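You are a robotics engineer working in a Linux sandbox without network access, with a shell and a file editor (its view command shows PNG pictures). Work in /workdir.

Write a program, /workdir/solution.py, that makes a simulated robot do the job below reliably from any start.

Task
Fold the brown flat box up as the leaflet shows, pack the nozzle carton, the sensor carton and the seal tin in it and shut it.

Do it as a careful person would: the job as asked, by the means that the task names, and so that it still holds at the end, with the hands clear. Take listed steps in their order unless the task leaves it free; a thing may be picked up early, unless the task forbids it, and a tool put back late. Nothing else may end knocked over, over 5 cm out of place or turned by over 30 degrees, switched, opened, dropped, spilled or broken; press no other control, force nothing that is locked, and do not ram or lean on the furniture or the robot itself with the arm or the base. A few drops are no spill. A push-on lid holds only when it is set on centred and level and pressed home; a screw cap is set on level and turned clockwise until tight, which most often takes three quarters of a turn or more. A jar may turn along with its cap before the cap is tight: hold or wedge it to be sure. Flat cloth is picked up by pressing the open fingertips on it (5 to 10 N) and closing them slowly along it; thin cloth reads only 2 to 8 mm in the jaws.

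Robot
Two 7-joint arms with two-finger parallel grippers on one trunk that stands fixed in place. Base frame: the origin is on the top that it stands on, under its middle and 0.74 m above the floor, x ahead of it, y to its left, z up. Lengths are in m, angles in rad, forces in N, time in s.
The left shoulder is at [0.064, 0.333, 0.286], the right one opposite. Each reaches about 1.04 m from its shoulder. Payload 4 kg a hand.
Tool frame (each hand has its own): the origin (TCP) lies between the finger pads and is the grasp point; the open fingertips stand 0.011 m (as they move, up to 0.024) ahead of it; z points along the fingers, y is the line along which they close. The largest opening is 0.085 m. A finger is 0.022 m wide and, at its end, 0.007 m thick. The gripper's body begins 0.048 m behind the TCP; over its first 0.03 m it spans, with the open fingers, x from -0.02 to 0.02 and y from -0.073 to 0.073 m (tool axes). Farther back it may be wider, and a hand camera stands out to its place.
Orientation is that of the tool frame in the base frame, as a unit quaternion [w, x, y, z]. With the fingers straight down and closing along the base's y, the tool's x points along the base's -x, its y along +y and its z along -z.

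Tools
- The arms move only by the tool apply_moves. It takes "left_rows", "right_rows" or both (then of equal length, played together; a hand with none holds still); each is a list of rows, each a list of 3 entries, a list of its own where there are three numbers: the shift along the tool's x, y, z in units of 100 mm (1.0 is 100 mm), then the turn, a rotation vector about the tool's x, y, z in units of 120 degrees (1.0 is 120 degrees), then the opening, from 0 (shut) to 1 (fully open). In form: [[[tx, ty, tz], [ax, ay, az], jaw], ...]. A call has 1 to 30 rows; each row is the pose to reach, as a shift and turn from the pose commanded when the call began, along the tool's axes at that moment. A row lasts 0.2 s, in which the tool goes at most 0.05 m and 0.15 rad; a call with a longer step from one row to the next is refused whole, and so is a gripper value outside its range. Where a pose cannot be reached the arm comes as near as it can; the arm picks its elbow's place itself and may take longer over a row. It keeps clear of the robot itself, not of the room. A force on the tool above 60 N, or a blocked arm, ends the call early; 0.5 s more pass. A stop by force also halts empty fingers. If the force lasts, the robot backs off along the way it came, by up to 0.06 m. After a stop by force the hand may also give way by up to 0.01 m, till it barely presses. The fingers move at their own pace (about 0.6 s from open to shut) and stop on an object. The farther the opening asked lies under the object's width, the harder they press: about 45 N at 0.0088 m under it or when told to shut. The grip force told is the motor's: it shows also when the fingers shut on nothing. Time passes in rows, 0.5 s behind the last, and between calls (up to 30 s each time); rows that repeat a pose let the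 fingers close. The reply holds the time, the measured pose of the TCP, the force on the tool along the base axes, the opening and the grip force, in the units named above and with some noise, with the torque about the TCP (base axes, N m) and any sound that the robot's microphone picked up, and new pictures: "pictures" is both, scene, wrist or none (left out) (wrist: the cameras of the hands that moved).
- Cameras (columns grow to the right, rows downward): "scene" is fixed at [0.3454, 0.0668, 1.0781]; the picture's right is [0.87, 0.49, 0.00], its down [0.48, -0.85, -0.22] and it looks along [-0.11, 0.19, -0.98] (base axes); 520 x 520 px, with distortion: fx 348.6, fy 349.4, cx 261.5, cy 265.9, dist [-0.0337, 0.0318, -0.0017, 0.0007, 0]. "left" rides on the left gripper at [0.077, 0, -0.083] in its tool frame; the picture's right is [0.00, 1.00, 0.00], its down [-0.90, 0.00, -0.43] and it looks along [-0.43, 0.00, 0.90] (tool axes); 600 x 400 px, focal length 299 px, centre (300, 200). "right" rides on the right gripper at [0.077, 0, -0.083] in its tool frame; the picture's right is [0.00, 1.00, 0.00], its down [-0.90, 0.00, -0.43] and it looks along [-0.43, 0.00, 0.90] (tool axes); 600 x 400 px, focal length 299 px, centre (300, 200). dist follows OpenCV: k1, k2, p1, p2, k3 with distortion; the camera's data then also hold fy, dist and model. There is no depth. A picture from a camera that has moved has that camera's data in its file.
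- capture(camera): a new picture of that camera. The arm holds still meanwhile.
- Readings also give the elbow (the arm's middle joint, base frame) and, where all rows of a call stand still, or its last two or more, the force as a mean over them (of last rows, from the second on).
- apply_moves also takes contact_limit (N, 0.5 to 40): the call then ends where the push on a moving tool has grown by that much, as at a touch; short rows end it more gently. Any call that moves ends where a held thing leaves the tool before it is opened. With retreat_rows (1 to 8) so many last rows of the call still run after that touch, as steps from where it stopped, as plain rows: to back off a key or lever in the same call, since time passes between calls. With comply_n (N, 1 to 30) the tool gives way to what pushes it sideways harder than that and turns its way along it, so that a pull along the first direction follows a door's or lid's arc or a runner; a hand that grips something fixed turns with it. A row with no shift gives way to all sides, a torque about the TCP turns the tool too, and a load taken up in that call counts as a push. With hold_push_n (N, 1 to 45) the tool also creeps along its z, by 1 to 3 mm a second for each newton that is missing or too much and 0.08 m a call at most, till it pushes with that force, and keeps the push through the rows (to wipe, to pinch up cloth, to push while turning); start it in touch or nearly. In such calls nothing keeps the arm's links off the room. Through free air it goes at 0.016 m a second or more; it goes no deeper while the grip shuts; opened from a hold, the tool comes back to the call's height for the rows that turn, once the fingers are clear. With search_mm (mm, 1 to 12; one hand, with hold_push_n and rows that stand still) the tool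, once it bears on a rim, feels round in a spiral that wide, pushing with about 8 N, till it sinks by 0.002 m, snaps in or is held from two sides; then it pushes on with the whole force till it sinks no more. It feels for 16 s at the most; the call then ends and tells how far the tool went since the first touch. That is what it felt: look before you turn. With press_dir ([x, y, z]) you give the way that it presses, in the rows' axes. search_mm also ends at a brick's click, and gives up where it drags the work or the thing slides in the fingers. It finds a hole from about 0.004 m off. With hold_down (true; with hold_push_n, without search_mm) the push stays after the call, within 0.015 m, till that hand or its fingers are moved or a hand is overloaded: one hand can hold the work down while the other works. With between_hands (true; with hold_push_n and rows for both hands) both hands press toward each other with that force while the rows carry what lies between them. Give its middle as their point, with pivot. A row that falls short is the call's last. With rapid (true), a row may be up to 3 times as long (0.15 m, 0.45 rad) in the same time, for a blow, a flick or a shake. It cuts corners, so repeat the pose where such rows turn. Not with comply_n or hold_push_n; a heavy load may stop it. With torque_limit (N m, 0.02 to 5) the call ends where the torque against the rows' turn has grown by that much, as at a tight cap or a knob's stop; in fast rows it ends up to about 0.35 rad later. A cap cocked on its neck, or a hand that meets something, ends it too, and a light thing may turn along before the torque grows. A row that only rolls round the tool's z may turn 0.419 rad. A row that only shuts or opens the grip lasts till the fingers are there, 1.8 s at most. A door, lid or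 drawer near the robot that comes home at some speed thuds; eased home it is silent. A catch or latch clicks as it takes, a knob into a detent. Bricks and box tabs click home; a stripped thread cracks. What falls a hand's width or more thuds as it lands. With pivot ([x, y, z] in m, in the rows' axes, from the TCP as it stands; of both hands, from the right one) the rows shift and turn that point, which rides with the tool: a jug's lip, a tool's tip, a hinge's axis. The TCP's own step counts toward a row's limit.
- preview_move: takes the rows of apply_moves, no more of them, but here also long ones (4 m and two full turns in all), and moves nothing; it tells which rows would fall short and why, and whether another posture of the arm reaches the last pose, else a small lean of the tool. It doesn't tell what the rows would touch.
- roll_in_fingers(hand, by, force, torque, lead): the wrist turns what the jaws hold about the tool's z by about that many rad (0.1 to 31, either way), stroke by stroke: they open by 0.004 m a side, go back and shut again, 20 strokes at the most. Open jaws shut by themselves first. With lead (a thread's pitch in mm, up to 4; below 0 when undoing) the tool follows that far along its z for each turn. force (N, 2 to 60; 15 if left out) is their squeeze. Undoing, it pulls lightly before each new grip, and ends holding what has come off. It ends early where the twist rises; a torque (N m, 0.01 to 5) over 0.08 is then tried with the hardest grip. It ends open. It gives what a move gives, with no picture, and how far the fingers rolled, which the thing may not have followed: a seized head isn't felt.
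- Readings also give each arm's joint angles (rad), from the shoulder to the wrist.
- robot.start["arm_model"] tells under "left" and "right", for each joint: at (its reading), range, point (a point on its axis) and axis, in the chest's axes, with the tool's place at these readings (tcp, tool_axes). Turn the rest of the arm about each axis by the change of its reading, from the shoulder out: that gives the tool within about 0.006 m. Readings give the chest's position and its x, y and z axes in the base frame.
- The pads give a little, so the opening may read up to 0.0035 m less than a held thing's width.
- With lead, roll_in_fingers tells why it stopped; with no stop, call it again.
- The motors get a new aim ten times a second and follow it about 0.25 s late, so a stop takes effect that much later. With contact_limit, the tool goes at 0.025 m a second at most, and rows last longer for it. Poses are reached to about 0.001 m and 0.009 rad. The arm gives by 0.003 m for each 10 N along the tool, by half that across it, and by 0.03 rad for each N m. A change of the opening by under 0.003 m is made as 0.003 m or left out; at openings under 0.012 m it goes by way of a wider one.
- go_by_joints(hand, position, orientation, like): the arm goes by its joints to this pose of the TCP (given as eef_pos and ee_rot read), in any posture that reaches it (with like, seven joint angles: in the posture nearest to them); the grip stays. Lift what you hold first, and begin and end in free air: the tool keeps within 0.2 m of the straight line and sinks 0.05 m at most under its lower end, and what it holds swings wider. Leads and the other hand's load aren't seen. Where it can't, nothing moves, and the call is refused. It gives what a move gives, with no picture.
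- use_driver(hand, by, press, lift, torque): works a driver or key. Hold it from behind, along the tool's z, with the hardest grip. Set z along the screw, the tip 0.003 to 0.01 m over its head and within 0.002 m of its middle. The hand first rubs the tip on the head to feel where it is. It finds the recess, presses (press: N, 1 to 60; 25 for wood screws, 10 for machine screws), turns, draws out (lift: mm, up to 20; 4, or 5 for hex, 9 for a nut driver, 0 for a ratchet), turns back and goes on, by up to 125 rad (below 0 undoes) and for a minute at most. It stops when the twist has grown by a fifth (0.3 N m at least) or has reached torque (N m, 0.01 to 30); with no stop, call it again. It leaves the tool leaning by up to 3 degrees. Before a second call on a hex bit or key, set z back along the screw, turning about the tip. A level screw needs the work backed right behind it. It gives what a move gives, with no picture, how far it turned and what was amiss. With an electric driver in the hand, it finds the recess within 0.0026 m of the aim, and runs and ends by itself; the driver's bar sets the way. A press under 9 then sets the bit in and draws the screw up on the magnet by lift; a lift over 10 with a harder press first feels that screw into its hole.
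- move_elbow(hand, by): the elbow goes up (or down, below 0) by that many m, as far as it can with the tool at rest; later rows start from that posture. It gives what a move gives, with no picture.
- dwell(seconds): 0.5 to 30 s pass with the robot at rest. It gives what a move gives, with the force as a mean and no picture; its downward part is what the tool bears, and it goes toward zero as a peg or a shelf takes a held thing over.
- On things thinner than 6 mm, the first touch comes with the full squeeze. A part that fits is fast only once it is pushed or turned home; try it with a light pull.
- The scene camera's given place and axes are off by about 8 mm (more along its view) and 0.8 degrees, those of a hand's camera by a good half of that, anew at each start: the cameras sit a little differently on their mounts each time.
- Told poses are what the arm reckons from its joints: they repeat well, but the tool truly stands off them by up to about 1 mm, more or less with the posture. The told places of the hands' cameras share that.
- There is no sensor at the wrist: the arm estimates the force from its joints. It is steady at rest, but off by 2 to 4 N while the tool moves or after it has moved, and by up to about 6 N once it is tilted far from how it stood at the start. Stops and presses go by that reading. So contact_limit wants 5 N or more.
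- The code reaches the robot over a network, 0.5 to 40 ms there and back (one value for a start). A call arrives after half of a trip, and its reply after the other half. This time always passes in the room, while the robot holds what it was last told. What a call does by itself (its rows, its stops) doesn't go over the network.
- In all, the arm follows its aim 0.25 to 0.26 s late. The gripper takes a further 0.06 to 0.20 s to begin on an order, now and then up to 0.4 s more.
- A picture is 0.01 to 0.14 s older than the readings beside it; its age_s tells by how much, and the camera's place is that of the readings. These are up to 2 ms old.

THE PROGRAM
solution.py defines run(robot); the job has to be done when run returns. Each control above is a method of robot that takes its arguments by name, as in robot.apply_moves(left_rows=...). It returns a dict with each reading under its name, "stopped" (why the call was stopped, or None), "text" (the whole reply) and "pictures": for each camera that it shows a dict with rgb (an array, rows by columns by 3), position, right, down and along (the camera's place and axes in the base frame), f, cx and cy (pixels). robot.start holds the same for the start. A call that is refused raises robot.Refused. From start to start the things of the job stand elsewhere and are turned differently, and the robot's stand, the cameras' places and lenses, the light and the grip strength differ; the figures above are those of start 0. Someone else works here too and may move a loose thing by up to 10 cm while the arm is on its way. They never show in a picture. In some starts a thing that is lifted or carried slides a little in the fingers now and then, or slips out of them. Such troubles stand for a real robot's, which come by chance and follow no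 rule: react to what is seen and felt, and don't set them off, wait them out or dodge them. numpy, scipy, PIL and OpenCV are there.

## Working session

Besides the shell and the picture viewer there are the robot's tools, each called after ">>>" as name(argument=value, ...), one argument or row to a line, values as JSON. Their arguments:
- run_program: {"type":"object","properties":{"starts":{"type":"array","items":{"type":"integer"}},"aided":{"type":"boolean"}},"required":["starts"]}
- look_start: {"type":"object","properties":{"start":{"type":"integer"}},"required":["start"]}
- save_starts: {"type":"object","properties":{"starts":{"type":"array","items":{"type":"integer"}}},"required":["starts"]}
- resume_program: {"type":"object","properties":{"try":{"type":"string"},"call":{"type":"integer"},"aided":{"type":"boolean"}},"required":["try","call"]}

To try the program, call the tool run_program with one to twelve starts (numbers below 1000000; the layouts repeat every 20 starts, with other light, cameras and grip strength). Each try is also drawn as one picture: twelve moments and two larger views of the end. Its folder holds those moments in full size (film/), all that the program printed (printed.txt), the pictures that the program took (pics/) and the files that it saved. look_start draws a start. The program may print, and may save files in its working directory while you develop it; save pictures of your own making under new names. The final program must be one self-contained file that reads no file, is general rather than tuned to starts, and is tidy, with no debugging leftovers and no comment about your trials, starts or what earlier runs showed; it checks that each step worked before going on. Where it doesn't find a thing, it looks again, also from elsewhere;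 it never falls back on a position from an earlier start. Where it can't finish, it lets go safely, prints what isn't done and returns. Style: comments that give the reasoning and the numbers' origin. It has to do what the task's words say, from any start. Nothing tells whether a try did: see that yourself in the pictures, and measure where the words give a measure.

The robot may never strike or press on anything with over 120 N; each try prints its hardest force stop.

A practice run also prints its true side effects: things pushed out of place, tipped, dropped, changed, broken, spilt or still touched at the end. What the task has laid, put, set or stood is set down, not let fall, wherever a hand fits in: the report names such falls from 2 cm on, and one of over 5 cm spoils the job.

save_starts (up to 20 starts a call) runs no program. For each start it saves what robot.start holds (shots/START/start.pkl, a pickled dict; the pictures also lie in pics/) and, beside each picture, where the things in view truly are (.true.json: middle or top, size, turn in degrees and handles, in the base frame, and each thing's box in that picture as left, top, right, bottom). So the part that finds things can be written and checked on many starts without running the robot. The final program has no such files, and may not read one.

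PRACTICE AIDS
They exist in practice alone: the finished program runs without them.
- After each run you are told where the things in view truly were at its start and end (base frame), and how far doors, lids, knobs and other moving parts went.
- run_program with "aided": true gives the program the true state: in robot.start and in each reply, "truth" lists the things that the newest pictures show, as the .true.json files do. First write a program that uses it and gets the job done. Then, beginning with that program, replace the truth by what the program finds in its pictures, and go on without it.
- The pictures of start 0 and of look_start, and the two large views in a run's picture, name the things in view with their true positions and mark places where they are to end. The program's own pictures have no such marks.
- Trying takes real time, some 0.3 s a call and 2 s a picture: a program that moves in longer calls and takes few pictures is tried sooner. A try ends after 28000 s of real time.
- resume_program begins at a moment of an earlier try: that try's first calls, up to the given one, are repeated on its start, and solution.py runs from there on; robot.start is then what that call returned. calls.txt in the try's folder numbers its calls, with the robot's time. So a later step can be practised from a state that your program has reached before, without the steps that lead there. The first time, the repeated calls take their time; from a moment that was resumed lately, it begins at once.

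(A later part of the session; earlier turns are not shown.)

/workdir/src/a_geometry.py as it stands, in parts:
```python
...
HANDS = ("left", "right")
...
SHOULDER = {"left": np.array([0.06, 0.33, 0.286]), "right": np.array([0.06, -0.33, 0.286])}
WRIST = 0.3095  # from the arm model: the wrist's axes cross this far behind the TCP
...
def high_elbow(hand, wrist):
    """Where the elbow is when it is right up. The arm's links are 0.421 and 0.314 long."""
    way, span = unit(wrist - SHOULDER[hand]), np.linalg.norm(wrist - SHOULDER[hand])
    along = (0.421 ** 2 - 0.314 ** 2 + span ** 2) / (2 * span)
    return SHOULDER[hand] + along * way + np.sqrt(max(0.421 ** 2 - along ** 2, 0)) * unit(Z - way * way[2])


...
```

```bash
cd /workdir && cat src/d_job.py
```

```text
# ---------------------------------------------------------------------------------------------
# The job: look, do the first thing that is still to do, look again.
# ---------------------------------------------------------------------------------------------

GOOD = 0.003  # a plan with this score is worth taking without moving the box first
FAIR = -0.012  # and one with this, once it has been moved
TRIES = 4
SURVEY = [(0.30, 0.50, 10), (0.32, 0.48, -25), (0.30, 0.14, -25), (0.26, 0.13, 15)]  # x, y to the own side, lean


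class Job:
    def __init__(self, robot):
        self.robot = robot
        self.room = Room()
        self.arms = Arms(robot, self.room)
        self.cameras = {hand: Camera() for hand in HANDS}
        self.place = None
        self.angles = dict.fromkeys(PANELS, 0.0)
        self.seated = False
        self.moved = False  # whether the box has been slid for the step that is due
        self.packed = {}  # the items that were set down in the box: their places in its frame
        self.tries = Counter()
        self.snags = 0
        self.busy = []  # what the hands last worked on

    # Looking

    def view(self, hand):
        view = View(self.robot.capture(camera=hand)["pictures"][hand], self.cameras[hand])
        view.hide(self.arms.balls(OTHER[hand]))
        view.fill(view.clear, placed(self.room.leaflet, LEAFLET), 0)
        return view

    def view_from(self, hand, p, R):
        try:
            self.arms.swing(hand, p, R, OPEN)
        except OutOfReach:
            print(f"The {hand} hand looks from as near as it gets.")
        return self.view(hand)

    def view_of(self, hand, points, **options):
        _, p, R = plan_view(hand, points, self.room, **options)
        if p is None:
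            raise Snag(f"the {hand} hand has nowhere to look from")
        self.arms.make_way(OTHER[hand], p)
        return self.view_from(hand, p, R)

    def sweep(self):
        """Pictures of the whole bench, and of what lies behind the arm bases."""
        views = []
        for hand in HANDS:
            self.arms.make_way(OTHER[hand], np.zeros(3))
            for x, y, lean in SURVEY:
                views.append(self.view_from(hand, np.array([x, y * np.sign(SHOULDER[hand][1]), 0.45]), downward(X, lean)))
        return views

    def survey(self):
        """Finds everything. The flat blank is a known pattern, seen from many sides, and so also tells how the cameras sit."""
        arms = self.arms
        for hand in HANDS:
            arms.rise(hand)
        for hand in sorted(HANDS, key=lambda h: -abs(arms.p[h][1])):
            arms.swing(hand, *from_polar(hand, [rad(25) * np.sign(SHOULDER[hand][1]), 0.33, HIGH, 0, 0, 0]))
            arms.elbow_up(hand)
        views = self.sweep()
        for camera in self.cameras.values():
            learn_blue(camera, [view for view in views if view.camera is camera])
        plan = BenchPlan(views)
        self.place = plan.blank()
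        self.room.leaflet = plan.leaflet(self.place)
        close = [self.view_of(hand, placed(self.place, card_points({})), rolls=[roll])
                 for hand in HANDS[::-1] for roll in (-65, 0, 65)]
        self.place, _ = fit_place(views + close, self.place, {}, list(self.cameras.values()), (12, 8, 4, 3))
        plan = BenchPlan(views)
        self.room.bench, self.room.leaflet = plan.edges, plan.leaflet(self.place)
        for view in views:
            view.fill(view.clear, placed(self.room.leaflet, LEAFLET), 0)
        for name in ITEMS:
            self.note_item(name, views + close)

    def note_item(self, name, views, near=None):
        found = [sighting for view in views for sighting in sightings(view, name, self.room, near)]
        score, place = max(found, key=lambda sighting: sighting[0], default=(0, None))
        if score > 0.5:
            self.room.items[name] = place
        return score > 0.5

    def find_item(self, name):
        """Looks where it was last seen, then all over the bench."""
        if name in self.room.items:
            points = placed(self.room.items[name], ring(0, 0, 0, 0.1))
            hand = max(HANDS, key=lambda h: plan_view(h, points, self.room)[0])
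            if self.note_item(name, [self.view_of(hand, points)]):
                return
        if not self.note_item(name, self.sweep()):
            self.room.items.pop(name, None)
            raise Snag(f"the {name} is not in sight")

    def box_views(self):
        points = placed(self.place, card_points(self.angles))
        hand = max(HANDS, key=lambda h: plan_view(h, points, self.room)[0] - 0.3 * np.linalg.norm((self.arms.p[h] - points.mean(axis=0))[:2]))
        first = self.view_of(hand, points)
        return [first, self.view_of(hand, points, apart_from=first.eye)]

    def look(self, moving=()):
        """Measures where the box lies and how it is folded; the moving panels may stand anyhow."""
        views = self.box_views()
        self.place, self.angles = measure_box(views, self.place, self.angles, moving)
        for name, place in list(self.room.items.items()):
            self.note_item(name, views, place)

    # Strokes

    def in_world(self, stroke, place=None):
        place = self.place if place is None else place
        return [(placed(place, p), gap, step) for p, gap, step in stroke.ways], rot(Z * place[2]) @ stroke.R

    def span(self, stroke, place=None):
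        """Where the TCP and the wrist come in a stroke."""
        ways, R = self.in_world(stroke, place)
        points = np.array([p for p, _, _ in ways])
        return np.vstack([points, points - WRIST * R[:, 2]])

    def hover(self, hand, stroke, place=None, gap=None):
        ways, R = self.in_world(stroke, place)
        (x, y, _), first_gap, _ = ways[0]
        self.arms.swing(hand, np.array([x, y, HIGH]), R, first_gap if gap is None else gap)

    def approach(self, hand, stroke):
        """Takes a last picture from above the stroke, since the box may have been shifted meanwhile."""
        self.hover(hand, stroke, gap=OPEN)
        self.confirm(self.view(hand))

    def confirm(self, view):
        place, count = fit_place([view], self.place, self.angles)
        self.place = place

    def hold_down(self, hand, stroke, force):
        """The arm's stiffness varies with its posture, from 2 to 3 N a mm, so the push is trimmed by the force reading."""
        arms = self.arms
        self.approach(hand, stroke)
        free = arms.force(hand)[2]
        arms.follow(hand, *self.in_world(stroke))
        give, missing = arms.give(hand)[2], force - (arms.force(hand)[2] - free)
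        if not 0.005 < give < PRESS + 0.004:
            raise Snag("the holding hand did not come down on the card")
        if missing > 3:
            arms.go(hand, arms.p[hand] - Z * min(missing / 2400, 0.005), step=0.004)

    def lift(self, hand, stroke, outward):
        """Feels where the cut edge is, by how far the arm gives, and makes the stroke from there."""
        arms = self.arms
        ways, R = self.in_world(stroke)
        outward = rot(Z * self.place[2]) @ outward
        arms.follow(hand, ways[:AT_EDGE], R)
        shift = np.zeros(3)
        bite = (ways[AT_EDGE - 2][0] - ways[AT_EDGE - 1][0]) @ outward - 0.008
        for _ in range(3):
            give = arms.give(hand) @ outward
            # A sixth of the bite goes into the pads and the blank's creep.
            shift += outward * (1.2 * give - bite)
            if give > 0.003:
                return arms.follow(hand, [(p + shift, gap, step) for p, gap, step in ways[AT_EDGE - 1:]], R)
            arms.go(hand, ways[AT_EDGE - 1][0] + shift, step=0.003)
        raise Snag("the finger found no edge")

    def roll(self, hand, stroke):
        arms = self.arms
        ways, R = self.in_world(stroke)
        arms.follow(hand, ways[:-2], R)
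        arms.grip(hand, 0.0)
        arms.follow(hand, [(None, None, REST)] + ways[-2:], R)

    def shut_lid(self, plan):
        """One hand brings the lid over; the other holds the box till then, and folds the flap in as it comes down."""
        arms, hand, tucker = self.arms, plan.hand, OTHER[plan.hand]
        ways, R = self.in_world(plan.stroke)
        ends = np.cumsum([len(stage) for stage in LID_STAGES])
        over, low, dipped, home, off = (ways[a:b] for a, b in zip([0, *ends], ends))
        spot = (plan.hold.ways[0][0] + tip(0) * plan.hold.R[:, 2]) * X

        def tuck(track):
            path = fingertip_path(spot, -Y, [(-y, z, step) for y, z, step in track], plan.hold.R)
            arms.follow(tucker, *self.in_world(Stroke(path, plan.hold.R, 0)))

        arms.follow(hand, over, R)
        tuck([(-0.08, 0.060, 0.005), (-0.108, 0.075, 0.01)])
        arms.follow(hand, low, R)
        tuck(tuck_track())
        # Card that meets card edge-on would be crushed: the hand stops at a touch.
        dipping = arms.follow(hand, dipped, R, contact_limit=15)
        tuck([(-0.10, 0.065, 0.005)])
        if dipping:
            arms.follow(hand, home, R, contact_limit=15)
        arms.follow(hand, off, R)

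    def fold(self, name, plan):
        arms, hand, holder, fold = self.arms, plan.hand, OTHER[plan.hand], plan.fold
        fold.distrust(plan)
        arms.make_way(hand, self.span(plan.hold))
        self.hold_down(holder, plan.hold, 20 if name in ("back", "lid") else 28)
        self.approach(hand, plan.stroke)
        if name == "lid":
            self.shut_lid(plan)
        elif name == "inner":
            self.roll(hand, plan.stroke)
        elif fold.edge is None:
            arms.follow(hand, *self.in_world(plan.stroke))
        else:
            self.lift(hand, plan.stroke, fold.edge)
        arms.make_way(hand, self.span(plan.hold))
        arms.rise(holder)

    def descend(self, plan, stations):
        """Makes a stroke that needs no second hand, which keeps off all these places of the box."""
        self.arms.make_way(OTHER[plan.hand], np.vstack([self.span(plan.stroke, place) for place in stations]))
        self.approach(plan.hand, plan.stroke)
        self.arms.follow(plan.hand, *self.in_world(plan.stroke))

    def set_upright(self, plan):
        self.descend(plan, [self.place])
        for gap in (0.0, 0.03):
            self.arms.grip(plan.hand, gap)
        self.arms.rise(plan.hand)

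    def seat(self, plan):
        arms = self.arms
        self.descend(plan, [self.place])
        for _ in range(3):
            if arms.clicks < 2 and arms.give(plan.hand)[2] < 0.009:
                arms.go(plan.hand, arms.p[plan.hand] - Z * 0.003, step=0.003)
        arms.rise(plan.hand)

    def slide(self, slides, way):
        pinching = bool(standing(self.angles))
        plan, stations = slides.plan(way, 1 if pinching else 0.13)  # dragging fingers must not slip off the base
        hand, arms = plan.hand, self.arms
        self.descend(plan, stations)
        if pinching:
            arms.grip(hand, 0.0)
        p, R = plan.stroke.ways[-1][0], plan.stroke.R
        places = [between(a, b, f) for a, b in zip(stations, stations[1:]) for f in (1 / 3, 2 / 3, 1)]
        self.place = between(self.place, stations[-1], 1 if pinching else 0.6)
        arms.play(hand, [(placed(place, p), rot(Z * place[2]) @ R, arms.gap[hand]) for place in places], carrying=pinching)
        if pinching:
            arms.grip(hand, 0.03)
        arms.rise(hand)
        self.moved = pinching and len(stations) == len(way)

    def take(self, name, plan):
        """Grips an item, after a last look from just above it."""
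        arms, hand, width = self.arms, plan.hand, ITEMS[name][1]
        place = self.room.items[name]
        arms.make_way(OTHER[hand], np.vstack([self.span(plan.take, place), self.span(plan.put, plan.target)]))
        self.hover(hand, plan.take, place, OPEN)
        ways, R = self.in_world(plan.take, place)
        arms.go(hand, ways[0][0] + Z * 0.02)
        if not self.note_item(name, [self.view(hand)], place):
            raise Snag(f"the {name} has been moved")
        seen = self.room.items[name]
        seen[2] = place[2] + (0 if name == "seal tin" else wrap(2 * (seen[2] - place[2])) / 2)
        if np.hypot(*(seen - place)[:2]) > 0.012 or abs(seen[2] - place[2]) > rad(15):
            raise Snag(f"the {name} has been moved")
        ways, R = self.in_world(plan.take, seen)
        arms.follow(hand, ways[:-1], R)
        if not arms.follow(hand, ways[-1:], R, contact_limit=10):
            raise Snag(f"a finger came down on the {name}")
        arms.grip(hand, width - 0.009)
        self.check_grip(hand, name)

    def check_grip(self, hand, name):
        if abs(self.arms.opening(hand) - ITEMS[name][1]) > 0.006:
            raise Snag(f"the {name} is not in the fingers")

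    def put(self, name, hand, stroke, target):
        """The item travels as low as the way allows, in case it slips, and is lowered till it bears."""
        arms = self.arms
        ways, R = self.in_world(stroke, target)
        above, down = ways[0][0], ways[-1][0]
        for height in (above[2], 0.2, HIGH):
            room, rows = arms.route(hand, (arms.p[hand] * [1, 1, 0] + Z * height, arms.R[hand]),
                                    (above * [1, 1, 0] + Z * height, R), arms.gap[hand])
            if room > 0.005:
                break
        arms.rise(hand, height, carrying=True)
        arms.travel(hand, rows, carrying=True)
        arms.go(hand, above, step=0.025, carrying=True)
        self.check_grip(hand, name)
        arms.go(hand, down - Z * 0.001, step=0.005, carrying=True, contact_limit=7)
        self.check_grip(hand, name)
        if arms.p[hand][2] > down[2] + 0.012:
            raise Snag(f"the {name} met something on its way down")
        self.room.items[name] = np.array(target)
        arms.grip(hand, ways[-1][1])
        arms.rise(hand)

    def carry(self, name, plan):
        self.take(name, plan)
        try:
            self.put(name, plan.hand, plan.put, plan.target)
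        except Snag:
            if abs(self.arms.opening(plan.hand) - ITEMS[name][1]) < 0.006:
                self.put(name, plan.hand, plan.take, self.room.items[name])
            raise

    # Deciding

    def plan(self, name, place, items):
        angles = self.angles
        if name == "seat":
            return plan_alone(seats(), [place], self.room, items)
        if name in UPRIGHTS:
            return plan_alone(pinches("side" + name[-1]), [place], self.room, items)
        if name in ITEMS:
            slot = np.array([*placed(place, [*SLOTS[name], 0])[:2], place[2]])
            return plan_carry(name, slot, self.room, place, READY, self.packed.items())
        if name == "inner":
            folds = [roll_for(*(max(4 * round(angles[n] / 4), low) for n, low in (("front", 22), ("top", 0), ("inner", 0))))]
        else:
            folds = [fold_for(edge, angles[name] < 15) for edge in (FRONT_EDGES if name == "front" else [name])]
        return best_of(fold.plan(place, self.room, items) for fold in folds)

    def due(self):
        """The steps that are left, in the leaflet's order. Those of one group may be taken in any order."""
        angles, groups = self.angles, []
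        if not self.seated:
            if angles["front"] < 15:
                # With its ears in, a side can't be bent over any more.
                free = [side for side in SIDES if max(angles["front ear" + side[-1]], angles["back ear" + side[-1]]) < 30]
                ears = [ear for ear in EARS if angles[ear] < 78]
                # A side that leans in jams its first ear; one that leans out puts its ear in the inner wall's way.
                askew = [side for side in SIDES if (angles[side] > 93 if side in free else angles[side] < 85 and not ears)]
                groups += [[side for side in free if angles[side] < 79],
                           ["upright" + side[-1] for side in askew if self.tries["upright" + side[-1]] < 2], ears, ["front"]]
            groups += [["inner"] * bool(angles["top"] + angles["inner"] < 160), ["seat"]]
        if angles["back"] < 15:
            groups.append([wing for wing in WINGS if angles[wing] < 88] + ["flap"] * bool(angles["flap"] < 45))
        groups += [[name] for name in SLOTS if name not in self.packed]
        groups += [["back"] * bool(angles["back"] < 15), ["lid"] * bool(angles["back"] + angles["lid"] < 170)]
        return [group for group in groups if group]

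    def merit(self, groups, place, items):
        """The best score for a step that is due, and something for each further one that can be done without moving on."""
        scores = np.array([self.plan(name, place, items).score for name in groups[0]])
        if scores.max() < FAIR:
            return -1
        merit = scores.max() + 0.006 * max(np.sum(scores > GOOD + 0.002) - 1, 0)
        for group in groups[1:]:
            if scores.min() < GOOD + 0.002:
                break
            scores = np.array([self.plan(name, place, items).score for name in group if name not in ITEMS] or [1])
            merit += 0.004 * np.sum((scores > GOOD + 0.002) & (scores < 1))
        return merit

    def better_place(self, groups, slides):
        """The way to the best place for the box, and the items that have to go first."""
        def worth_of(i, items):
            trouble = 0.01 * slides.length[i] + 0.008 * (slides.places[i, 2] - slides.square) ** 2 + 0.002 * (i > 0)
            return self.merit(groups, slides.places[i], items) - trouble

        ends = [0] + [i for i, length in enumerate(slides.length) if 0.012 < length < np.inf and slides.margin[i] > 0.005]
        best = -1, [0], ()
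        for worth, end in sorted(((worth_of(i, ()), i) for i in ends), reverse=True):
            if worth <= best[0]:
                break
            way = slides.way(end)
            in_way = set().union(*(slides.in_way[i] for i in way))
            for count in range(len(self.room.items) + 1):
                for gone in combinations(self.room.items, count):
                    if in_way <= set(gone) and worth - 0.006 * count > best[0]:
                        rest = [name for name in self.room.items if name not in gone]
                        best = max(best, (worth_of(end, rest) - 0.006 * count, way, gone), key=lambda entry: entry[0])
        return best[1:]

    def put_aside(self, name, stations):
        """Sets an item down clear of the box at these places and of the bench it may need later, where it is easy to take again."""
        room, start = self.room, self.room.items[name]
        square = np.round(self.place[2] / np.pi) * np.pi
        card = np.vstack([placed(place, card_points(self.angles)) for place in stations])
        spots = grid((-0.2, 0.5), (-0.7, 0.7), 0.04).reshape(-1, 3)
        x, y, _ = unplaced((0.17, 0, square), spots).T
        outside = np.maximum(np.abs(x) - 0.17, np.abs(y - 0.09) - 0.42)
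        free = np.minimum.reduce([room.on_bench(spots), room.leaflet_distance(spots), cKDTree(card).query(spots)[0] - 0.04]
                                 + [room.item_distance(spots, other) for other in room.items])
        worth = np.minimum(outside, 0.06) + np.minimum(free, 0.08) - 0.03 * np.linalg.norm(spots[:, :2] - start[:2], axis=1)
        best = -1, None
        for i in sorted(np.flatnonzero(free > 0.06), key=lambda i: -worth[i])[:80]:
            for hand in HANDS:
                out = spots[i] - SHOULDER[hand]
                plan = plan_carry(name, (*spots[i, :2], np.arctan2(out[1], out[0])), room, self.place, self.angles, hands=[hand])
                if plan.hand and worth[i] + 3 * plan.score > best[0]:
                    best = worth[i] + 3 * plan.score, plan
        if best[1] is None:
            raise GiveUp(f"no hand can take the {name}")
        self.attempt(name + " aside")
        self.carry(name, best[1])

    def attempt(self, what):
        self.tries[what] += 1
        if self.tries[what] > TRIES:
            raise GiveUp(f"{TRIES} tries at the {what} failed")

    def step(self, groups):
        names, items = groups[0], list(self.room.items)
        name, plan = max(((name, self.plan(name, self.place, items)) for name in names), key=lambda entry: entry[1].score)
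        self.busy = []
        if plan.score < (FAIR if self.moved or name in ITEMS else GOOD):
            slides = Slides(self.angles, self.place, self.room)
            way, gone = self.better_place(groups, slides)
            if gone:
                self.busy = [gone[0]]
                return self.put_aside(gone[0], slides.places[way])
            if len(way) > 1 and self.tries["slide"] < 2 * TRIES:
                self.tries["slide"] += 1
                self.slide(slides, way)
                return self.look()
            if name in ITEMS and not plan.hand:
                self.busy = [name]
                return self.put_aside(name, [self.place])
            if not plan.hand:
                raise GiveUp("no room for the " + " or ".join(names))
        self.moved, self.busy, self.tries["slide"] = False, [name], 0
        self.attempt(name)
        if name in ITEMS:
            self.carry(name, plan)
            del self.room.items[name]
            self.packed[name] = np.array([*SLOTS[name], 0])
        elif name == "seat":
            self.seat(plan)
            self.seated = True
        elif name in UPRIGHTS:
            self.set_upright(plan)
        else:
            self.fold(name, plan)
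        self.look([name])

    def let_go(self):
        """Opens the fingers a little, and draws both hands up: first the one that stands higher."""
        arms = self.arms
        for hand in sorted(HANDS, key=lambda h: -arms.p[h][2]):
            if arms.p[hand][2] < HIGH - 0.01:
                arms.grip(hand, min(max(arms.gap[hand], arms.opening(hand) + 0.012), OPEN))
                arms.rise(hand)

    def work(self):
        shaken = False
        while True:
            try:
                if shaken:
                    self.let_go()
                if self.place is None or self.room.bench is None:
                    self.survey()
                elif shaken:
                    self.look(self.busy)
                for name in ITEMS:
                    if name not in self.packed and (name not in self.room.items or (shaken and name in self.busy)):
                        self.find_item(name)
                shaken = False
                if not self.due():
                    return
                self.step(self.due())
            except Snag as snag:
                print(f"Looking again: {snag}.")
                shaken = True
                self.snags += 1
                if self.snags > 15:
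                    raise GiveUp("too much has gone wrong") from None


def run(robot):
    job = Job(robot)
    try:
        job.work()
        print("The box is folded, packed and shut.")
    except GiveUp as reason:
        print(f"Not done, since {reason}. Left to do: {', '.join(sum(job.due(), []))}.")
    try:
        job.let_go()
    except Snag as snag:
        print(f"The hands are not clear: {snag}.")
```

```bash
cd /workdir && cat dev/aided.py dev/resume.py dev/tr.py dev/lib.py dev/sub.py dev/t23.py; ls runs | tail -30
```

```text
import time
T0 = time.time()
def log(*a): print(*a, flush=True)
np.set_printoptions(precision=4, suppress=True, linewidth=200)
NAMES = {'right side': 'side+', 'left side': 'side-', 'right front ear': 'front ear+', 'left front ear': 'front ear-', 'right back ear': 'back ear+', 'left back ear': 'back ear-',
         'front wall': 'front', 'wall top': 'top', 'inner wall': 'inner', 'back wall': 'back', 'lid': 'lid', 'right lid wing': 'wing+', 'left lid wing': 'wing-', 'lid flap': 'flap'}
def read_truth(rep, loud=False):
    place, angles, items, leaflet = None, {}, {}, None
    T = {t['name'].replace('brown flat box', 'box').replace('box ', ''): t for t in rep.get('truth') or []}
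    for n, t in T.items():
        if n in NAMES: angles[NAMES[n]] = t['now']
        if n in ITEMS: items[n] = np.array([*t['centre'][:2], rad(t['yaw'])])
        if n == 'leaflet':
            a = rad(t['yaw'] + 90); leaflet = np.array([*(np.array(t['centre'][:2]) - 0.0965 * heading(a)[:2]), a])
    if 'box' in T:
        t = T['box']; A = [np.zeros(2)]; B = [np.array(t['centre'][:2])]
        fr = panel_frames(angles)
        for n, k in NAMES.items():
            if n in T and (PANELS[k].parent == 'base' or PANELS[k].parent in angles and k in ('lid', 'top') or (k in ('flap', 'wing+', 'wing-') and 'lid' in angles and 'back' in angles)):
                R, s = fr[k]; A.append((R @ PANELS[k].crease + s)[:2]); B.append(np.array(T[n]['pivot'][:2]))
        A, B = np.array(A), np.array(B); yaw = rad(t['yaw'])
        if len(A) > 2:
            a, b = A - A.mean(0), B - B.mean(0)
            yaw += np.clip(wrap(np.arctan2((a[:, 0] * b[:, 1] - a[:, 1] * b[:, 0]).sum(), (a * b).sum()) - yaw), -rad(0.5), rad(0.5))
        c = B.mean(0) - (rot(Z * yaw)[:2, :2] @ A.mean(0))
        place = np.array([*c, yaw])
        if t.get('tilt'): angles['base'] = t['tilt']
        else: angles['base'] = 0
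    return place, angles, items, leaflet
def fmt(angles): return ' '.join('%s=%.0f' % (k.replace(' ', '_'), v) for k, v in sorted(angles.items()) if abs(v) > 1.5)

def view_pose(eye, target, camera_side):
    along = unit(np.asarray(target, float) - eye)
    down = -np.asarray(camera_side, float); down = unit(down - along * (down @ along))
    a = rad(13); Ct = np.column_stack([[0, 1, 0], [-np.cos(a), 0, -np.sin(a)], [-np.sin(a), 0, np.cos(a)]])
    R = np.column_stack([np.cross(down, along), down, along]) @ Ct.T
    return np.asarray(eye) - R @ np.array([0.077, 0, -0.083]), R

class Timed:
    def __init__(s, r): s.r = r; s.start = r.start; s.Refused = r.Refused; s.t = r.start['time']; s.n = 0; s.loud = False; s.heard = ''; s.trace = []
    def __getattr__(s, k):
        f = getattr(s.r, k)
        def g(**kw):
            if k == 'apply_moves' and s.job.arms.ROWS < 30: kw['pictures'] = s.job.PICS
            t = time.time(); rep = f(**kw); s.n += 1
            s.trace.append(dict(n=s.n, k=k, tag=s.job.tag, place=s.job.place, kw=kw, cmd=({h: s.job.arms.p[h].copy() for h in HANDS}, {h: s.job.arms.R[h].copy() for h in HANDS}),
                                truth=read_truth(rep, False) if rep.get('pictures') else None, **{a: b for a, b in rep.items() if a not in ('pictures', 'truth')}))
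            rows = kw.get('left_rows') or kw.get('right_rows') or []
            h = 'left' if 'left_rows' in kw else 'right'
            if s.loud and 'time' in rep:
                log('      #%d' % s.n, k, h if rows else '', len(rows), 'sim %.1f real %.1f' % (rep['time'] - s.t, time.time() - t), rep.get(h + '_eef_pos') if rows else '', rep.get(h + '_contact_force') if rows else '', rep.get(h + '_finger_gap') if rows else '')
            for line in rep['text'].split('\n'):
                if 'heard' in line: s.heard += ' ' + line[line.index('heard'):][:40]
                elif k != 'move_elbow' and ('out of reach' in line or 'stopped' in line) and 'left the tool' not in line and not ('contact_limit' in kw and 'passed its' not in line): log('   !! #%d' % s.n, line[:130].replace('out of reach, approached as far as the arm can', ''))
            s.last = rep
            s.t = rep.get('time', s.t)
            return rep
        return g


import pickle
def short(angles): return ' '.join('%s=%.0f' % (k.replace('front ', 'f').replace('back ', 'b').replace('ear', 'e').replace('side', 's').replace('wing', 'w'), v) for k, v in angles.items())
class Aided(Job):
    TRUTH = True; PICS = 'both'
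    def __init__(self, robot):
        super().__init__(robot); robot.job = self; self.wrap_follow(); self.records = []; self.true = dict(self.angles); self.tag = ''
    TRACE = (); STEP = 4
    def wrap_follow(self):
        follow = self.arms.follow
        def traced(hand, ways, R, **options):
            if R is not None and len(ways) > 3 and any(t in self.tag for t in self.TRACE): self.arms.ROWS = self.STEP
            try: return follow(hand, ways, R, **options)
            finally: self.arms.ROWS = 30
        self.arms.follow = traced
    def view(self, hand):
        view = super().view(hand); rep = self.robot.last
        view.truth = read_truth(rep)
        pic = dict(rep['pictures'][hand]); pic['rgb'] = cv2.imencode('.png', pic['rgb'])[1]
        view.record = dict(n=self.robot.n, hand=hand, pic=pic, truth=view.truth, balls=self.arms.balls(OTHER[hand]), tag=self.tag, gap=self.arms.gap[hand],
                           mount=self.cameras[hand].mount.copy(), blue=self.cameras[hand].blue.copy(), leaflet=self.room.leaflet, bench=self.room.bench,
                           place=None if self.place is None else self.place.copy(), angles=dict(self.angles), items=dict(self.room.items), packed=dict(self.packed), seated=self.seated)
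        self.records.append(view.record)
        return view
    def survey(self):
        super().survey()
        log('survey t=%.0f' % self.arms.reading['time'], (self.place * [1000, 1000, 57.3]).round(), list(self.room.items))
    def box_views(self):
        self.views = super().box_views(); return self.views
    def note_item(self, name, views, near=None):
        ok = super().note_item(name, views, near)
        for v in views:
            if ok and name in v.truth[2]:
                d = self.room.items[name] - v.truth[2][name]; d[2] = 0 if name == 'seal tin' else wrap(2 * d[2]) / 2
                if np.hypot(*d[:2]) > (0.004 if len(views) == 1 else 0.012) or abs(d[2]) > 0.12: log('  ITEM off', name, (d * [1000, 1000, 57.3]).round(), len(views))
                break
        return ok
    def look(self, moving=()):
        self.tag = 'look'; before = dict(self.true); guess = self.place
        if not self.TRUTH: super().look(moving)
        views = self.box_views() if self.TRUTH else self.views
        place = None
        for v in views:
            v.record['moving'] = list(moving); self.true.update(v.truth[1])
            if v.truth[0] is not None: place = v.truth[0]
        note = ''
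        if self.TRUTH:
            self.angles = {**self.true, 'base': 0}
            if place is not None:
                place[2] = guess[2] + wrap(place[2] - guess[2]); self.place = place
            for name, at in list(self.room.items.items()): self.note_item(name, views, at)
        elif place is not None:
            d = self.place - place; d[2] = wrap(d[2])
            if np.hypot(*d[:2]) > 0.002 or abs(d[2]) > 0.015: note += ' PLACE off %s' % (d * [1000, 1000, 57.3]).round(1)
            wrong = {k: self.angles[k] - v for k, v in self.true.items() if abs(self.angles[k] - v) > 4}
            if wrong: note += ' ANGLE off ' + short(wrong)
        d = (self.place - guess) * [1000, 1000, 57.3]
        if np.abs(d).max() > 4: note += ' moved %s' % d.round()
        log('#%d' % self.robot.n, self.doing.replace('front ', 'f').replace('back ', 'b'), short({k: v for k, v in self.true.items() if abs(v - before[k]) > 2.5}), note + self.robot.heard); self.tag = self.doing = self.robot.heard = ''
    doing = ''
    def confirm(self, view):
        view.record['tag'] = 'confirm'; place = view.truth[0]
        if not self.TRUTH: return super().confirm(view)
        if place is not None:
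            place[2] = self.place[2] + wrap(place[2] - self.place[2]); d = (place - self.place) * [1000, 1000, 57.3]
            if np.abs(d).max() > 2.5: self.doing += ' shift%s' % d.round().astype(int)
            if np.abs(d).max() > 12: raise Snag('the box has moved')
            self.place = place
    def set_upright(self, plan):
        self.doing = 'upright'; super().set_upright(plan)
    def fold(self, name, plan):
        self.doing = '%s(%s%.0f)' % (name, plan.hand[0], plan.score * 1000); self.tag = name; super().fold(name, plan)
    def seat(self, plan):
        self.doing = 'seat'; super().seat(plan)
    def slide(self, slides, way):
        self.doing = 'slide%s' % (slides.places[way[-1]] * [1000, 1000, 57.3]).round().astype(int); super().slide(slides, way)
    def carry(self, name, plan):
        self.doing += '%s(%s%.0f)' % (name[:4].upper(), plan.hand[0], plan.score * 1000); self.tag = 'carry'; super().carry(name, plan)
    def save(self):
        pickle.dump(self.records, open('records.pkl', 'wb')); pickle.dump(self.robot.trace, open('trace.pkl', 'wb'))

def run(robot):
    job = Aided(Timed(robot))
    try:
        job.work(); log('DONE t=%.0f' % job.arms.reading['time'])
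    except GiveUp as reason:
        log('GAVE UP', reason, job.due())
    finally:
        job.save()
def resumed(robot, run, call):
    timed = Timed.__new__(Timed); robot_start = robot.dwell(seconds=0.5)
    timed.__dict__.update(r=robot, start=robot_start, Refused=robot.Refused, t=robot_start['time'], n=call + 1, loud=False, heard='', trace=[])
    job = Aided(timed)
    R = pickle.load(open('/workdir/runs/%s/records.pkl' % run, 'rb'))
    for r in R:
        job.cameras[r['hand']].mount, job.cameras[r['hand']].blue = r['mount'], r['blue']
    r = [r for r in R if r['n'] > call][0]
    job.room.leaflet, job.room.bench, job.room.items, job.packed = r['leaflet'], r['bench'], r['items'], r['packed']
    job.place, job.angles, job.true = r['place'], dict(r['angles']), dict(r['angles']); job.seated = r.get('seated', False)
    return job
def show(job, a, names):
    T = job.robot.trace; h = 'left'
    for i, t in enumerate(T):
        if t['n'] < a or not t['truth'] or t['k'] != 'apply_moves': continue
        h = 'left' if 'left_rows' in t['kw'] else 'right'
        m = np.array(t[h + '_eef_pos']); pl = t['place']; w, x, y, z = t[h + '_ee_rot']; R = Rotation.from_quat([x, y, z, w]).as_matrix()
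        c = T[i + 1]['cmd'][0][h] if i + 1 < len(T) else m; Rb = rot(-Z * pl[2]); p, ang = t['truth'][:2]
        s = '%d tip%s give%s g%.0f ' % (t['n'], (unplaced(pl, m + R[:, 2] * tip(min(t[h + '_finger_gap'], .085))) * 1000).round().astype(int), (Rb @ (m - c) * 1000).round().astype(int), t[h + '_finger_gap'] * 1000)
        s += ' '.join('%.0f' % ang[n] if n in ang else '?' for n in names)
        if p is not None:
            d = np.array([*(unplaced(pl, [p[0], p[1], 0])[:2] * 1000), np.degrees(wrap(p[2] - pl[2]))])
            if np.abs(d).max() > 1.5: s += ' box%s' % d.round().astype(int)
        log(re.sub(r'\s+', ' ', s).replace('[ ', '['))
"""usage: tr.py run from to [panels...] : prints the trace"""
import sys; exec(open('/workdir/dev/lib.py').read())
T = pickle.load(open(glob.glob('/workdir/runs/%s/trace.pkl' % sys.argv[1])[0], 'rb')); a, b = int(sys.argv[2]), int(sys.argv[3]); names = [n.replace('_', ' ') for n in sys.argv[4:]]
shown = {}
for i, t in enumerate(T):
    if not a <= t['n'] <= b or t['k'] == 'capture': continue
    h = t['kw'].get('hand') or ('left' if 'left_rows' in t['kw'] else 'right' if 'right_rows' in t['kw'] else h)
    m = np.array(t[h + '_eef_pos']); pl = t['place']; w, x, y, z = t[h + '_ee_rot']; R = Rotation.from_quat([x, y, z, w]).as_matrix()
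    c = T[i + 1]['cmd'][0][h] if i + 1 < len(T) else m
    Rb = rot(-Z * pl[2]); el = high_elbow(h, m - WRIST * R[:, 2]) - t[h + '_elbow']
    s = '%d %s %s tip%s give%s F%s g%.0f el%.0f' % (t['n'], t['k'][:2], h[0], (unplaced(pl, m + R[:, 2] * tip(min(t[h + '_finger_gap'], .085))) * 1000).round().astype(int), (Rb @ (m - c) * 1000).round().astype(int), (Rb @ t[h + '_contact_force']).round().astype(int), t[h + '_finger_gap'] * 1000, np.linalg.norm(el) * 1000)
    Rl = Rb @ R; key = 'cam%.0f up(%.0f,%.0f)' % (np.degrees(np.arctan2(Rl[1, 0], Rl[0, 0])), *np.degrees(np.arcsin(-Rl[:2, 2])))
    if m[2] < 0.2 and np.abs(Rl - shown.get(h, 0)).max() > 0.05: s += ' ' + key; shown[h] = Rl
    if t['truth']:
        p, ang = t['truth'][:2]
        s += ' ' + ' '.join('%.0f' % ang[n] if n in ang else '?' for n in names)
        if p is not None:
            d = np.array([*(unplaced(pl, [p[0], p[1], 0])[:2] * 1000), np.degrees(wrap(p[2] - pl[2]))])
            if np.abs(d).max() > 1.5: s += ' box%s' % d.round().astype(int)
    if m[2] < 0.25: print(re.sub(r'\s+', ' ', s).replace('[ ', '['))
import pickle, sys, glob, time
for f in ('a_geometry','b_sight','c_plan'): exec(open(f'/workdir/src/{f}.py').read())
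class Job: pass
exec(open('/workdir/dev/aided.py').read())
A, B, C, D = ('/workdir/src/%s.py' % n for n in ('a_geometry', 'b_sight', 'c_plan', 'd_job'))
def sub(f, a, b):
    s = open(f).read(); assert s.count(a) == 1, (f, a, s.count(a)); open(f, 'w').write(s.replace(a, b))
def swap(f, start, end, new):
    s = open(f).read(); assert s.count(start) == 1, (start, s.count(start)); a = s.index(start); b = s.index(end, a + 1) if end else len(s); open(f, 'w').write(s[:a] + new + s[b:])
def run(robot):
    job = resumed(robot, '057_start0', 345); arms = job.arms
    try:
        job.step(job.due())
        if job.angles['inner'] > 80: job.work(); log('DONE')
    except (GiveUp, Snag) as reason: log('GAVE UP', reason, job.due())
    finally: job.save()
052_start4
052_start5
052_start7
053_start0
053_start10
053_start11
053_start12
053_start13
053_start16
053_start3
053_start5
053_start7
054_start15
054_start2
054_start3
055_start15
055_start2
055_start3
056_start15
057_start0
057_start11
057_start15
057_start2
057_start3
057_start5
058_start0
059_start0
060_start0
061_start0
062_start0
```

```bash
cd /workdir && ls runs/062_start0 runs/062_start0/film; cat runs/062_start0/printed.txt; python3 dev/tr.py 062_start0 409 496 wing- wing+ lid back | head -80
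```

```text
runs/062_start0:
calls.txt
film
film.png
pics
printed.txt
records.pkl
solution.py
trace.pkl

runs/062_start0/film:
00_706s.png
01_745s.png
02_787s.png
03_873s.png
04_920s.png
05_970s.png
06_1022s.png
07_1078s.png
08_1135s.png
09_1259s.png
10_1326s.png
11_1328s.png
#376 inner(r16) front=90 top=75 inner=104 fe+=90 fe-=90 
#386 seat top=81 inner=98  heard: click, click
#408 flap(l16) flap=64 
   !! #420 right hand : row 1 (row 1: the arm would meet the other arm; short by 0.006 m and 0.
Looking again: the right hand did not reach its pose.
#431 wing-(r11)  
#458 wing+(l9) w+=94 
#479 wing-(r6)  
   !! #488 right hand : row 7 (row 7: the arm would meet the other arm; short by 0.011 m and 0.
Looking again: the right hand did not reach its pose.
#496 wing-(r4)  
#512 slide[230 -50   0]  
#536 wing-(r15) w-=94 
  ITEM off nozzle carton [-4.  1.  0.] 1
#565 NOZZ(l12)  
#581 SENS(l6)  
#606 SEAL(l11)  
#634 back(l11) back=23 flap=54 
#660 lid(l5) back=88 lid=91 flap=88 be-=93 
DONE
413 ap l tip[22 199 4] give[-1 1 8] F[-5 -1 25] g62 el37 cam-0 up(12,0)
421 ap l tip[22 199 9] give[-1 1 9] F[-1 0 1] g74 el38
437 ap r tip[-44 169 4] give[0 0 7] F[-3 -6 15] g62 el58 cam135 up(8,-8)
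438 ap r tip[-44 169 4] give[0 1 12] F[-3 -9 24] g62 el57
441 ap l tip[130 197 1] give[6 2 2] F[9 0 -1] g0 el61 cam0 up(-1,20)
442 ap l tip[126 194 10] give[-1 -1 0] F[-1 -1 -1] g0 el63
443 ap l tip[61 194 16] give[-1 -1 2] F[0 -1 2] g0 el51
444 ap l tip[60 194 13] give[-2 -2 1] F[-3 -2 2] g0 el52
445 dw l tip[60 194 13] give[-2 -2 1] F[-3 -2 2] g0 el52
446 ap l tip[138 194 72] give[-1 -1 0] F[-2 1 0] g0 el68
449 ap r tip[-44 168 53] give[0 0 0] F[-3 -1 -1] g60 el57
462 ap l tip[14 221 6] give[-1 1 7] F[-3 0 24] g62 el57 cam45 up(17,17)
463 ap l tip[14 221 6] give[-1 1 9] F[-3 0 28] g62 el57
466 ap r tip[-134 195 1] give[-9 0 2] F[-17 -2 4] g0 el9 cam1 up(1,-20)
467 ap r tip[-129 195 15] give[0 0 0] F[-2 -1 0] g0 el3
468 ap r tip[-65 195 14] give[0 0 1] F[-3 0 0] g0 el18
469 dw r tip[-65 195 14] give[0 0 1] F[-3 0 0] g0 el18
470 ap r tip[-143 195 73] give[0 0 0] F[-3 -1 1] g0 el2
473 ap l tip[15 221 58] give[0 0 0] F[-2 0 -1] g60 el59
482 ap l tip[22 177 4] give[0 -1 8] F[-5 1 22] g62 el8 cam-0 up(12,0)
483 ap l tip[22 177 4] give[0 -1 10] F[-4 2 28] g62 el7
489 ap l tip[23 177 9] give[0 -1 11] F[-2 1 -1] g75 el8
```

View /workdir/runs/062_start0/film.png

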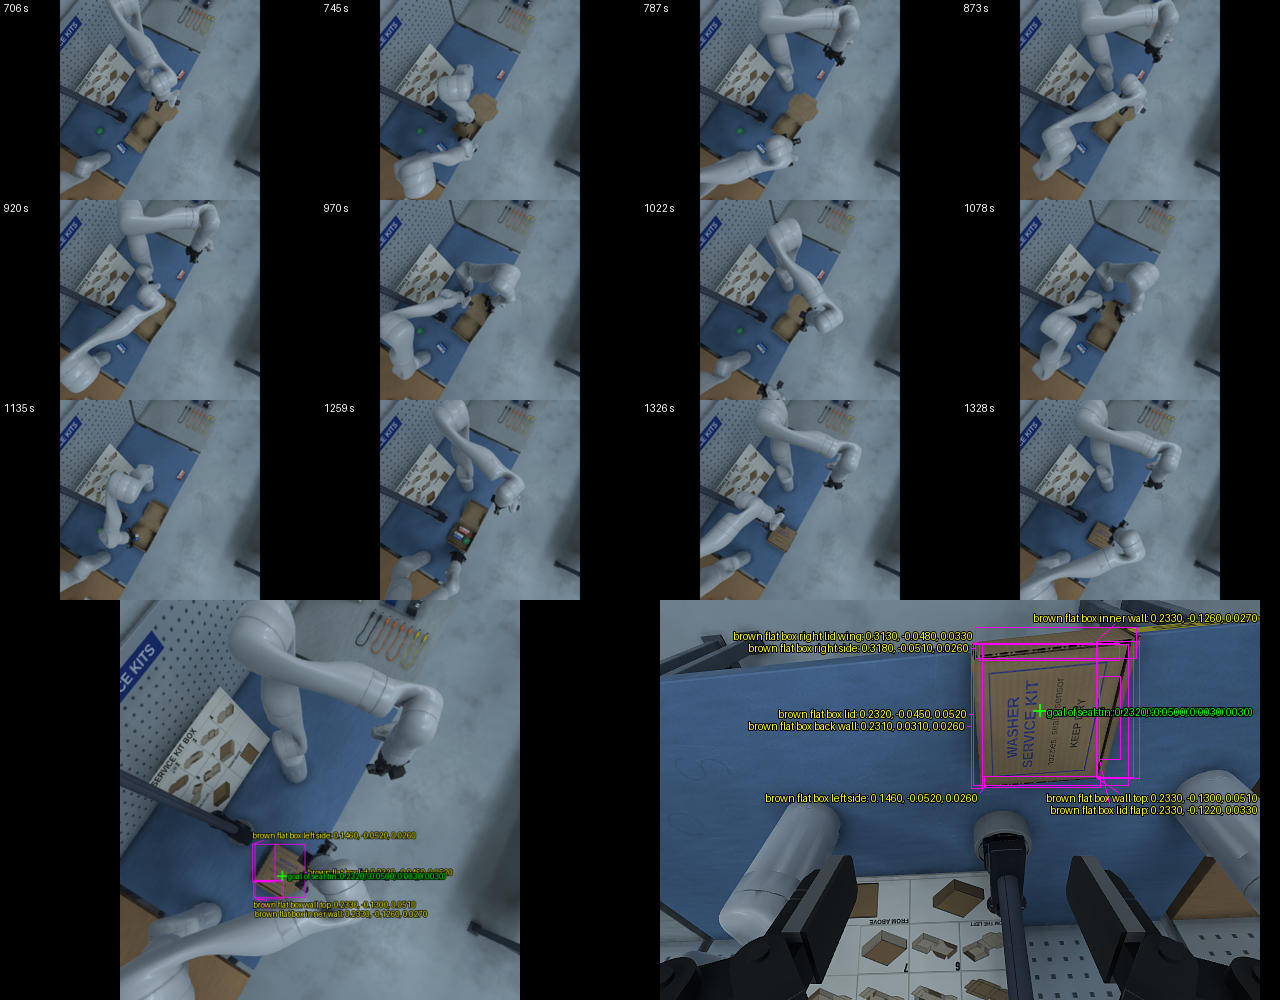

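```bash
cd /workdir && cat > dev/guard.py <<'EOF'
exec(open('/workdir/dev/lib.py').read())
def seg(a0,a1,b0,b1):
    s=np.linspace(0,1,41)[:,None]; return np.linalg.norm((a0+(a1-a0)*s)[:,None]-(b0+(b1-b0)*s),axis=-1).min()
def chain(t,h):
    m=np.array(t[h+'_eef_pos']); w,x,y,z=t[h+'_ee_rot']; R=Rotation.from_quat([x,y,z,w]).as_matrix()
    return [SHOULDER[h]*[1,1,0],SHOULDER[h],np.array(t[h+'_elbow']),m-WRIST*R[:,2],m-0.14*R[:,2],m]
def dist(t):
    a,b=chain(t,'left'),chain(t,'right')
    D=np.array([[seg(a[i],a[i+1],b[j],b[j+1]) for j in range(5)] for i in range(5)])
    return D
ok=[]
for f in sorted(glob.glob('runs/0[456]*/trace.pkl')):
    T=pickle.load(open(f,'rb'))
    for t in T:
        if t['k'] not in('apply_moves',) or 'left_elbow' not in t: continue
        D=dist(t); i,j=np.unravel_index(D.argmin(),D.shape)
        if 'other arm' in t['text']: print(f[5:16],t['n'],'left' if 'left_rows' in t['kw'] else 'right',(i,j),round(D.min(),3), re.search(r'short by \S+',t['text']).group(0), 'elbow off', [round(np.linalg.norm(high_elbow(h,chain(t,h)[3])-t[h+'_elbow']),3) for h in HANDS])
        else: ok.append((D.min(),i,j,f[5:16],t['n']))
ok.sort()
for o in ok[:14]: print(o)
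EOF
python3 dev/guard.py; sed -n 415,422p runs/062_start0/calls.txt | cut -c1-200
```

```text
062_start0/ 420 right (np.int64(1), np.int64(4)) 0.113 short by 0.006 elbow off [np.float64(0.037), np.float64(0.044)]
062_start0/ 488 right (np.int64(1), np.int64(4)) 0.106 short by 0.011 elbow off [np.float64(0.007), np.float64(0.045)]
(np.float64(0.08592869136673736), np.int64(4), np.int64(4), '062_start0/', 523)
(np.float64(0.0859452732848061), np.int64(4), np.int64(4), '062_start0/', 522)
(np.float64(0.0868171736707786), np.int64(4), np.int64(4), '057_start3/', 154)
(np.float64(0.08694719539011109), np.int64(4), np.int64(4), '057_start3/', 155)
(np.float64(0.08767291485972163), np.int64(4), np.int64(4), '055_start2/', 149)
(np.float64(0.08899786514293477), np.int64(4), np.int64(4), '055_start15', 167)
(np.float64(0.08919853546734532), np.int64(4), np.int64(4), '055_start2/', 148)
(np.float64(0.08982964226792477), np.int64(4), np.int64(4), '057_start3/', 153)
(np.float64(0.09016057896885978), np.int64(4), np.int64(4), '055_start15', 166)
(np.float64(0.09214894493007775), np.int64(4), np.int64(4), '055_start2/', 147)
(np.float64(0.0929678439031475), np.int64(4), np.int64(4), '057_start0/', 118)
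(np.float64(0.09304697738239538), np.int64(4), np.int64(4), '057_start5/', 202)
(np.float64(0.09311374421910014), np.int64(1), np.int64(4), '062_start0/', 471)
(np.float64(0.09316104336040897), np.int64(4), np.int64(4), '057_start5/', 203)
415 849.5 s apply_moves
416 851.4 s apply_moves
417 852.2 s move_elbow
418 854.1 s apply_moves
419 855.4 s move_elbow
420 856.1 s apply_moves
421 857.9 s apply_moves
422 860.4 s apply_moves
```

```bash
cd /workdir && cat > dev/guard2.py <<'EOF'
exec(open('/workdir/dev/guard.py').read().split('ok=[]')[0])
T=pickle.load(open('runs/062_start0/trace.pkl','rb'))
for t in T:
    if t['n'] in (418,420,464,471,488):
        if 'left_elbow' not in t: continue
        print(t['n'],[np.round(c,3).tolist() for c in chain(t,'left')[2:]],[np.round(c,3).tolist() for c in chain(t,'right')[2:]]); print(dist(t)[1:].round(3).tolist())
EOF
python3 dev/guard2.py
```

```text
418 [[0.266, 0.201, 0.629], [0.346, 0.207, 0.325], [0.311, 0.212, 0.159], [0.283, 0.216, 0.022]] [[0.154, -0.21, 0.678], [0.134, 0.098, 0.616], [0.145, 0.145, 0.454], [0.154, 0.184, 0.32]]
[[0.628, 0.429, 0.163, 0.119, 0.118], [0.608, 0.429, 0.168, 0.166, 0.172], [0.597, 0.554, 0.376, 0.247, 0.189], [0.589, 0.603, 0.503, 0.345, 0.227]]
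420 [[0.266, 0.201, 0.63], [0.345, 0.206, 0.326], [0.311, 0.211, 0.16], [0.283, 0.215, 0.022]] [[0.125, -0.205, 0.682], [0.13, 0.102, 0.615], [0.14, 0.151, 0.453], [0.149, 0.191, 0.319]]
[[0.628, 0.433, 0.162, 0.115, 0.113], [0.607, 0.433, 0.169, 0.168, 0.175], [0.597, 0.559, 0.376, 0.248, 0.192], [0.589, 0.605, 0.502, 0.345, 0.228]]
464 [[0.322, 0.268, 0.609], [0.379, 0.324, 0.306], [0.324, 0.282, 0.151], [0.279, 0.247, 0.023]] [[0.076, -0.182, 0.679], [0.099, 0.124, 0.611], [0.107, 0.181, 0.452], [0.113, 0.228, 0.32]]
[[0.653, 0.516, 0.239, 0.141, 0.094], [0.711, 0.517, 0.265, 0.258, 0.263], [0.667, 0.673, 0.46, 0.341, 0.266], [0.617, 0.67, 0.536, 0.385, 0.276]]
471 [[0.322, 0.269, 0.61], [0.379, 0.324, 0.306], [0.325, 0.282, 0.151], [0.28, 0.247, 0.023]] [[0.074, -0.183, 0.68], [0.096, 0.123, 0.611], [0.104, 0.181, 0.452], [0.111, 0.229, 0.321]]
[[0.653, 0.519, 0.241, 0.143, 0.093], [0.712, 0.52, 0.269, 0.261, 0.265], [0.667, 0.673, 0.462, 0.342, 0.268], [0.618, 0.671, 0.538, 0.387, 0.278]]
488 [[0.273, 0.216, 0.631], [0.343, 0.189, 0.325], [0.309, 0.194, 0.159], [0.28, 0.197, 0.022]] [[0.12, -0.199, 0.681], [0.109, 0.108, 0.613], [0.118, 0.162, 0.453], [0.124, 0.207, 0.32]]
[[0.635, 0.445, 0.185, 0.121, 0.106], [0.593, 0.445, 0.197, 0.193, 0.196], [0.58, 0.542, 0.379, 0.26, 0.214], [0.572, 0.588, 0.503, 0.352, 0.245]]
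```

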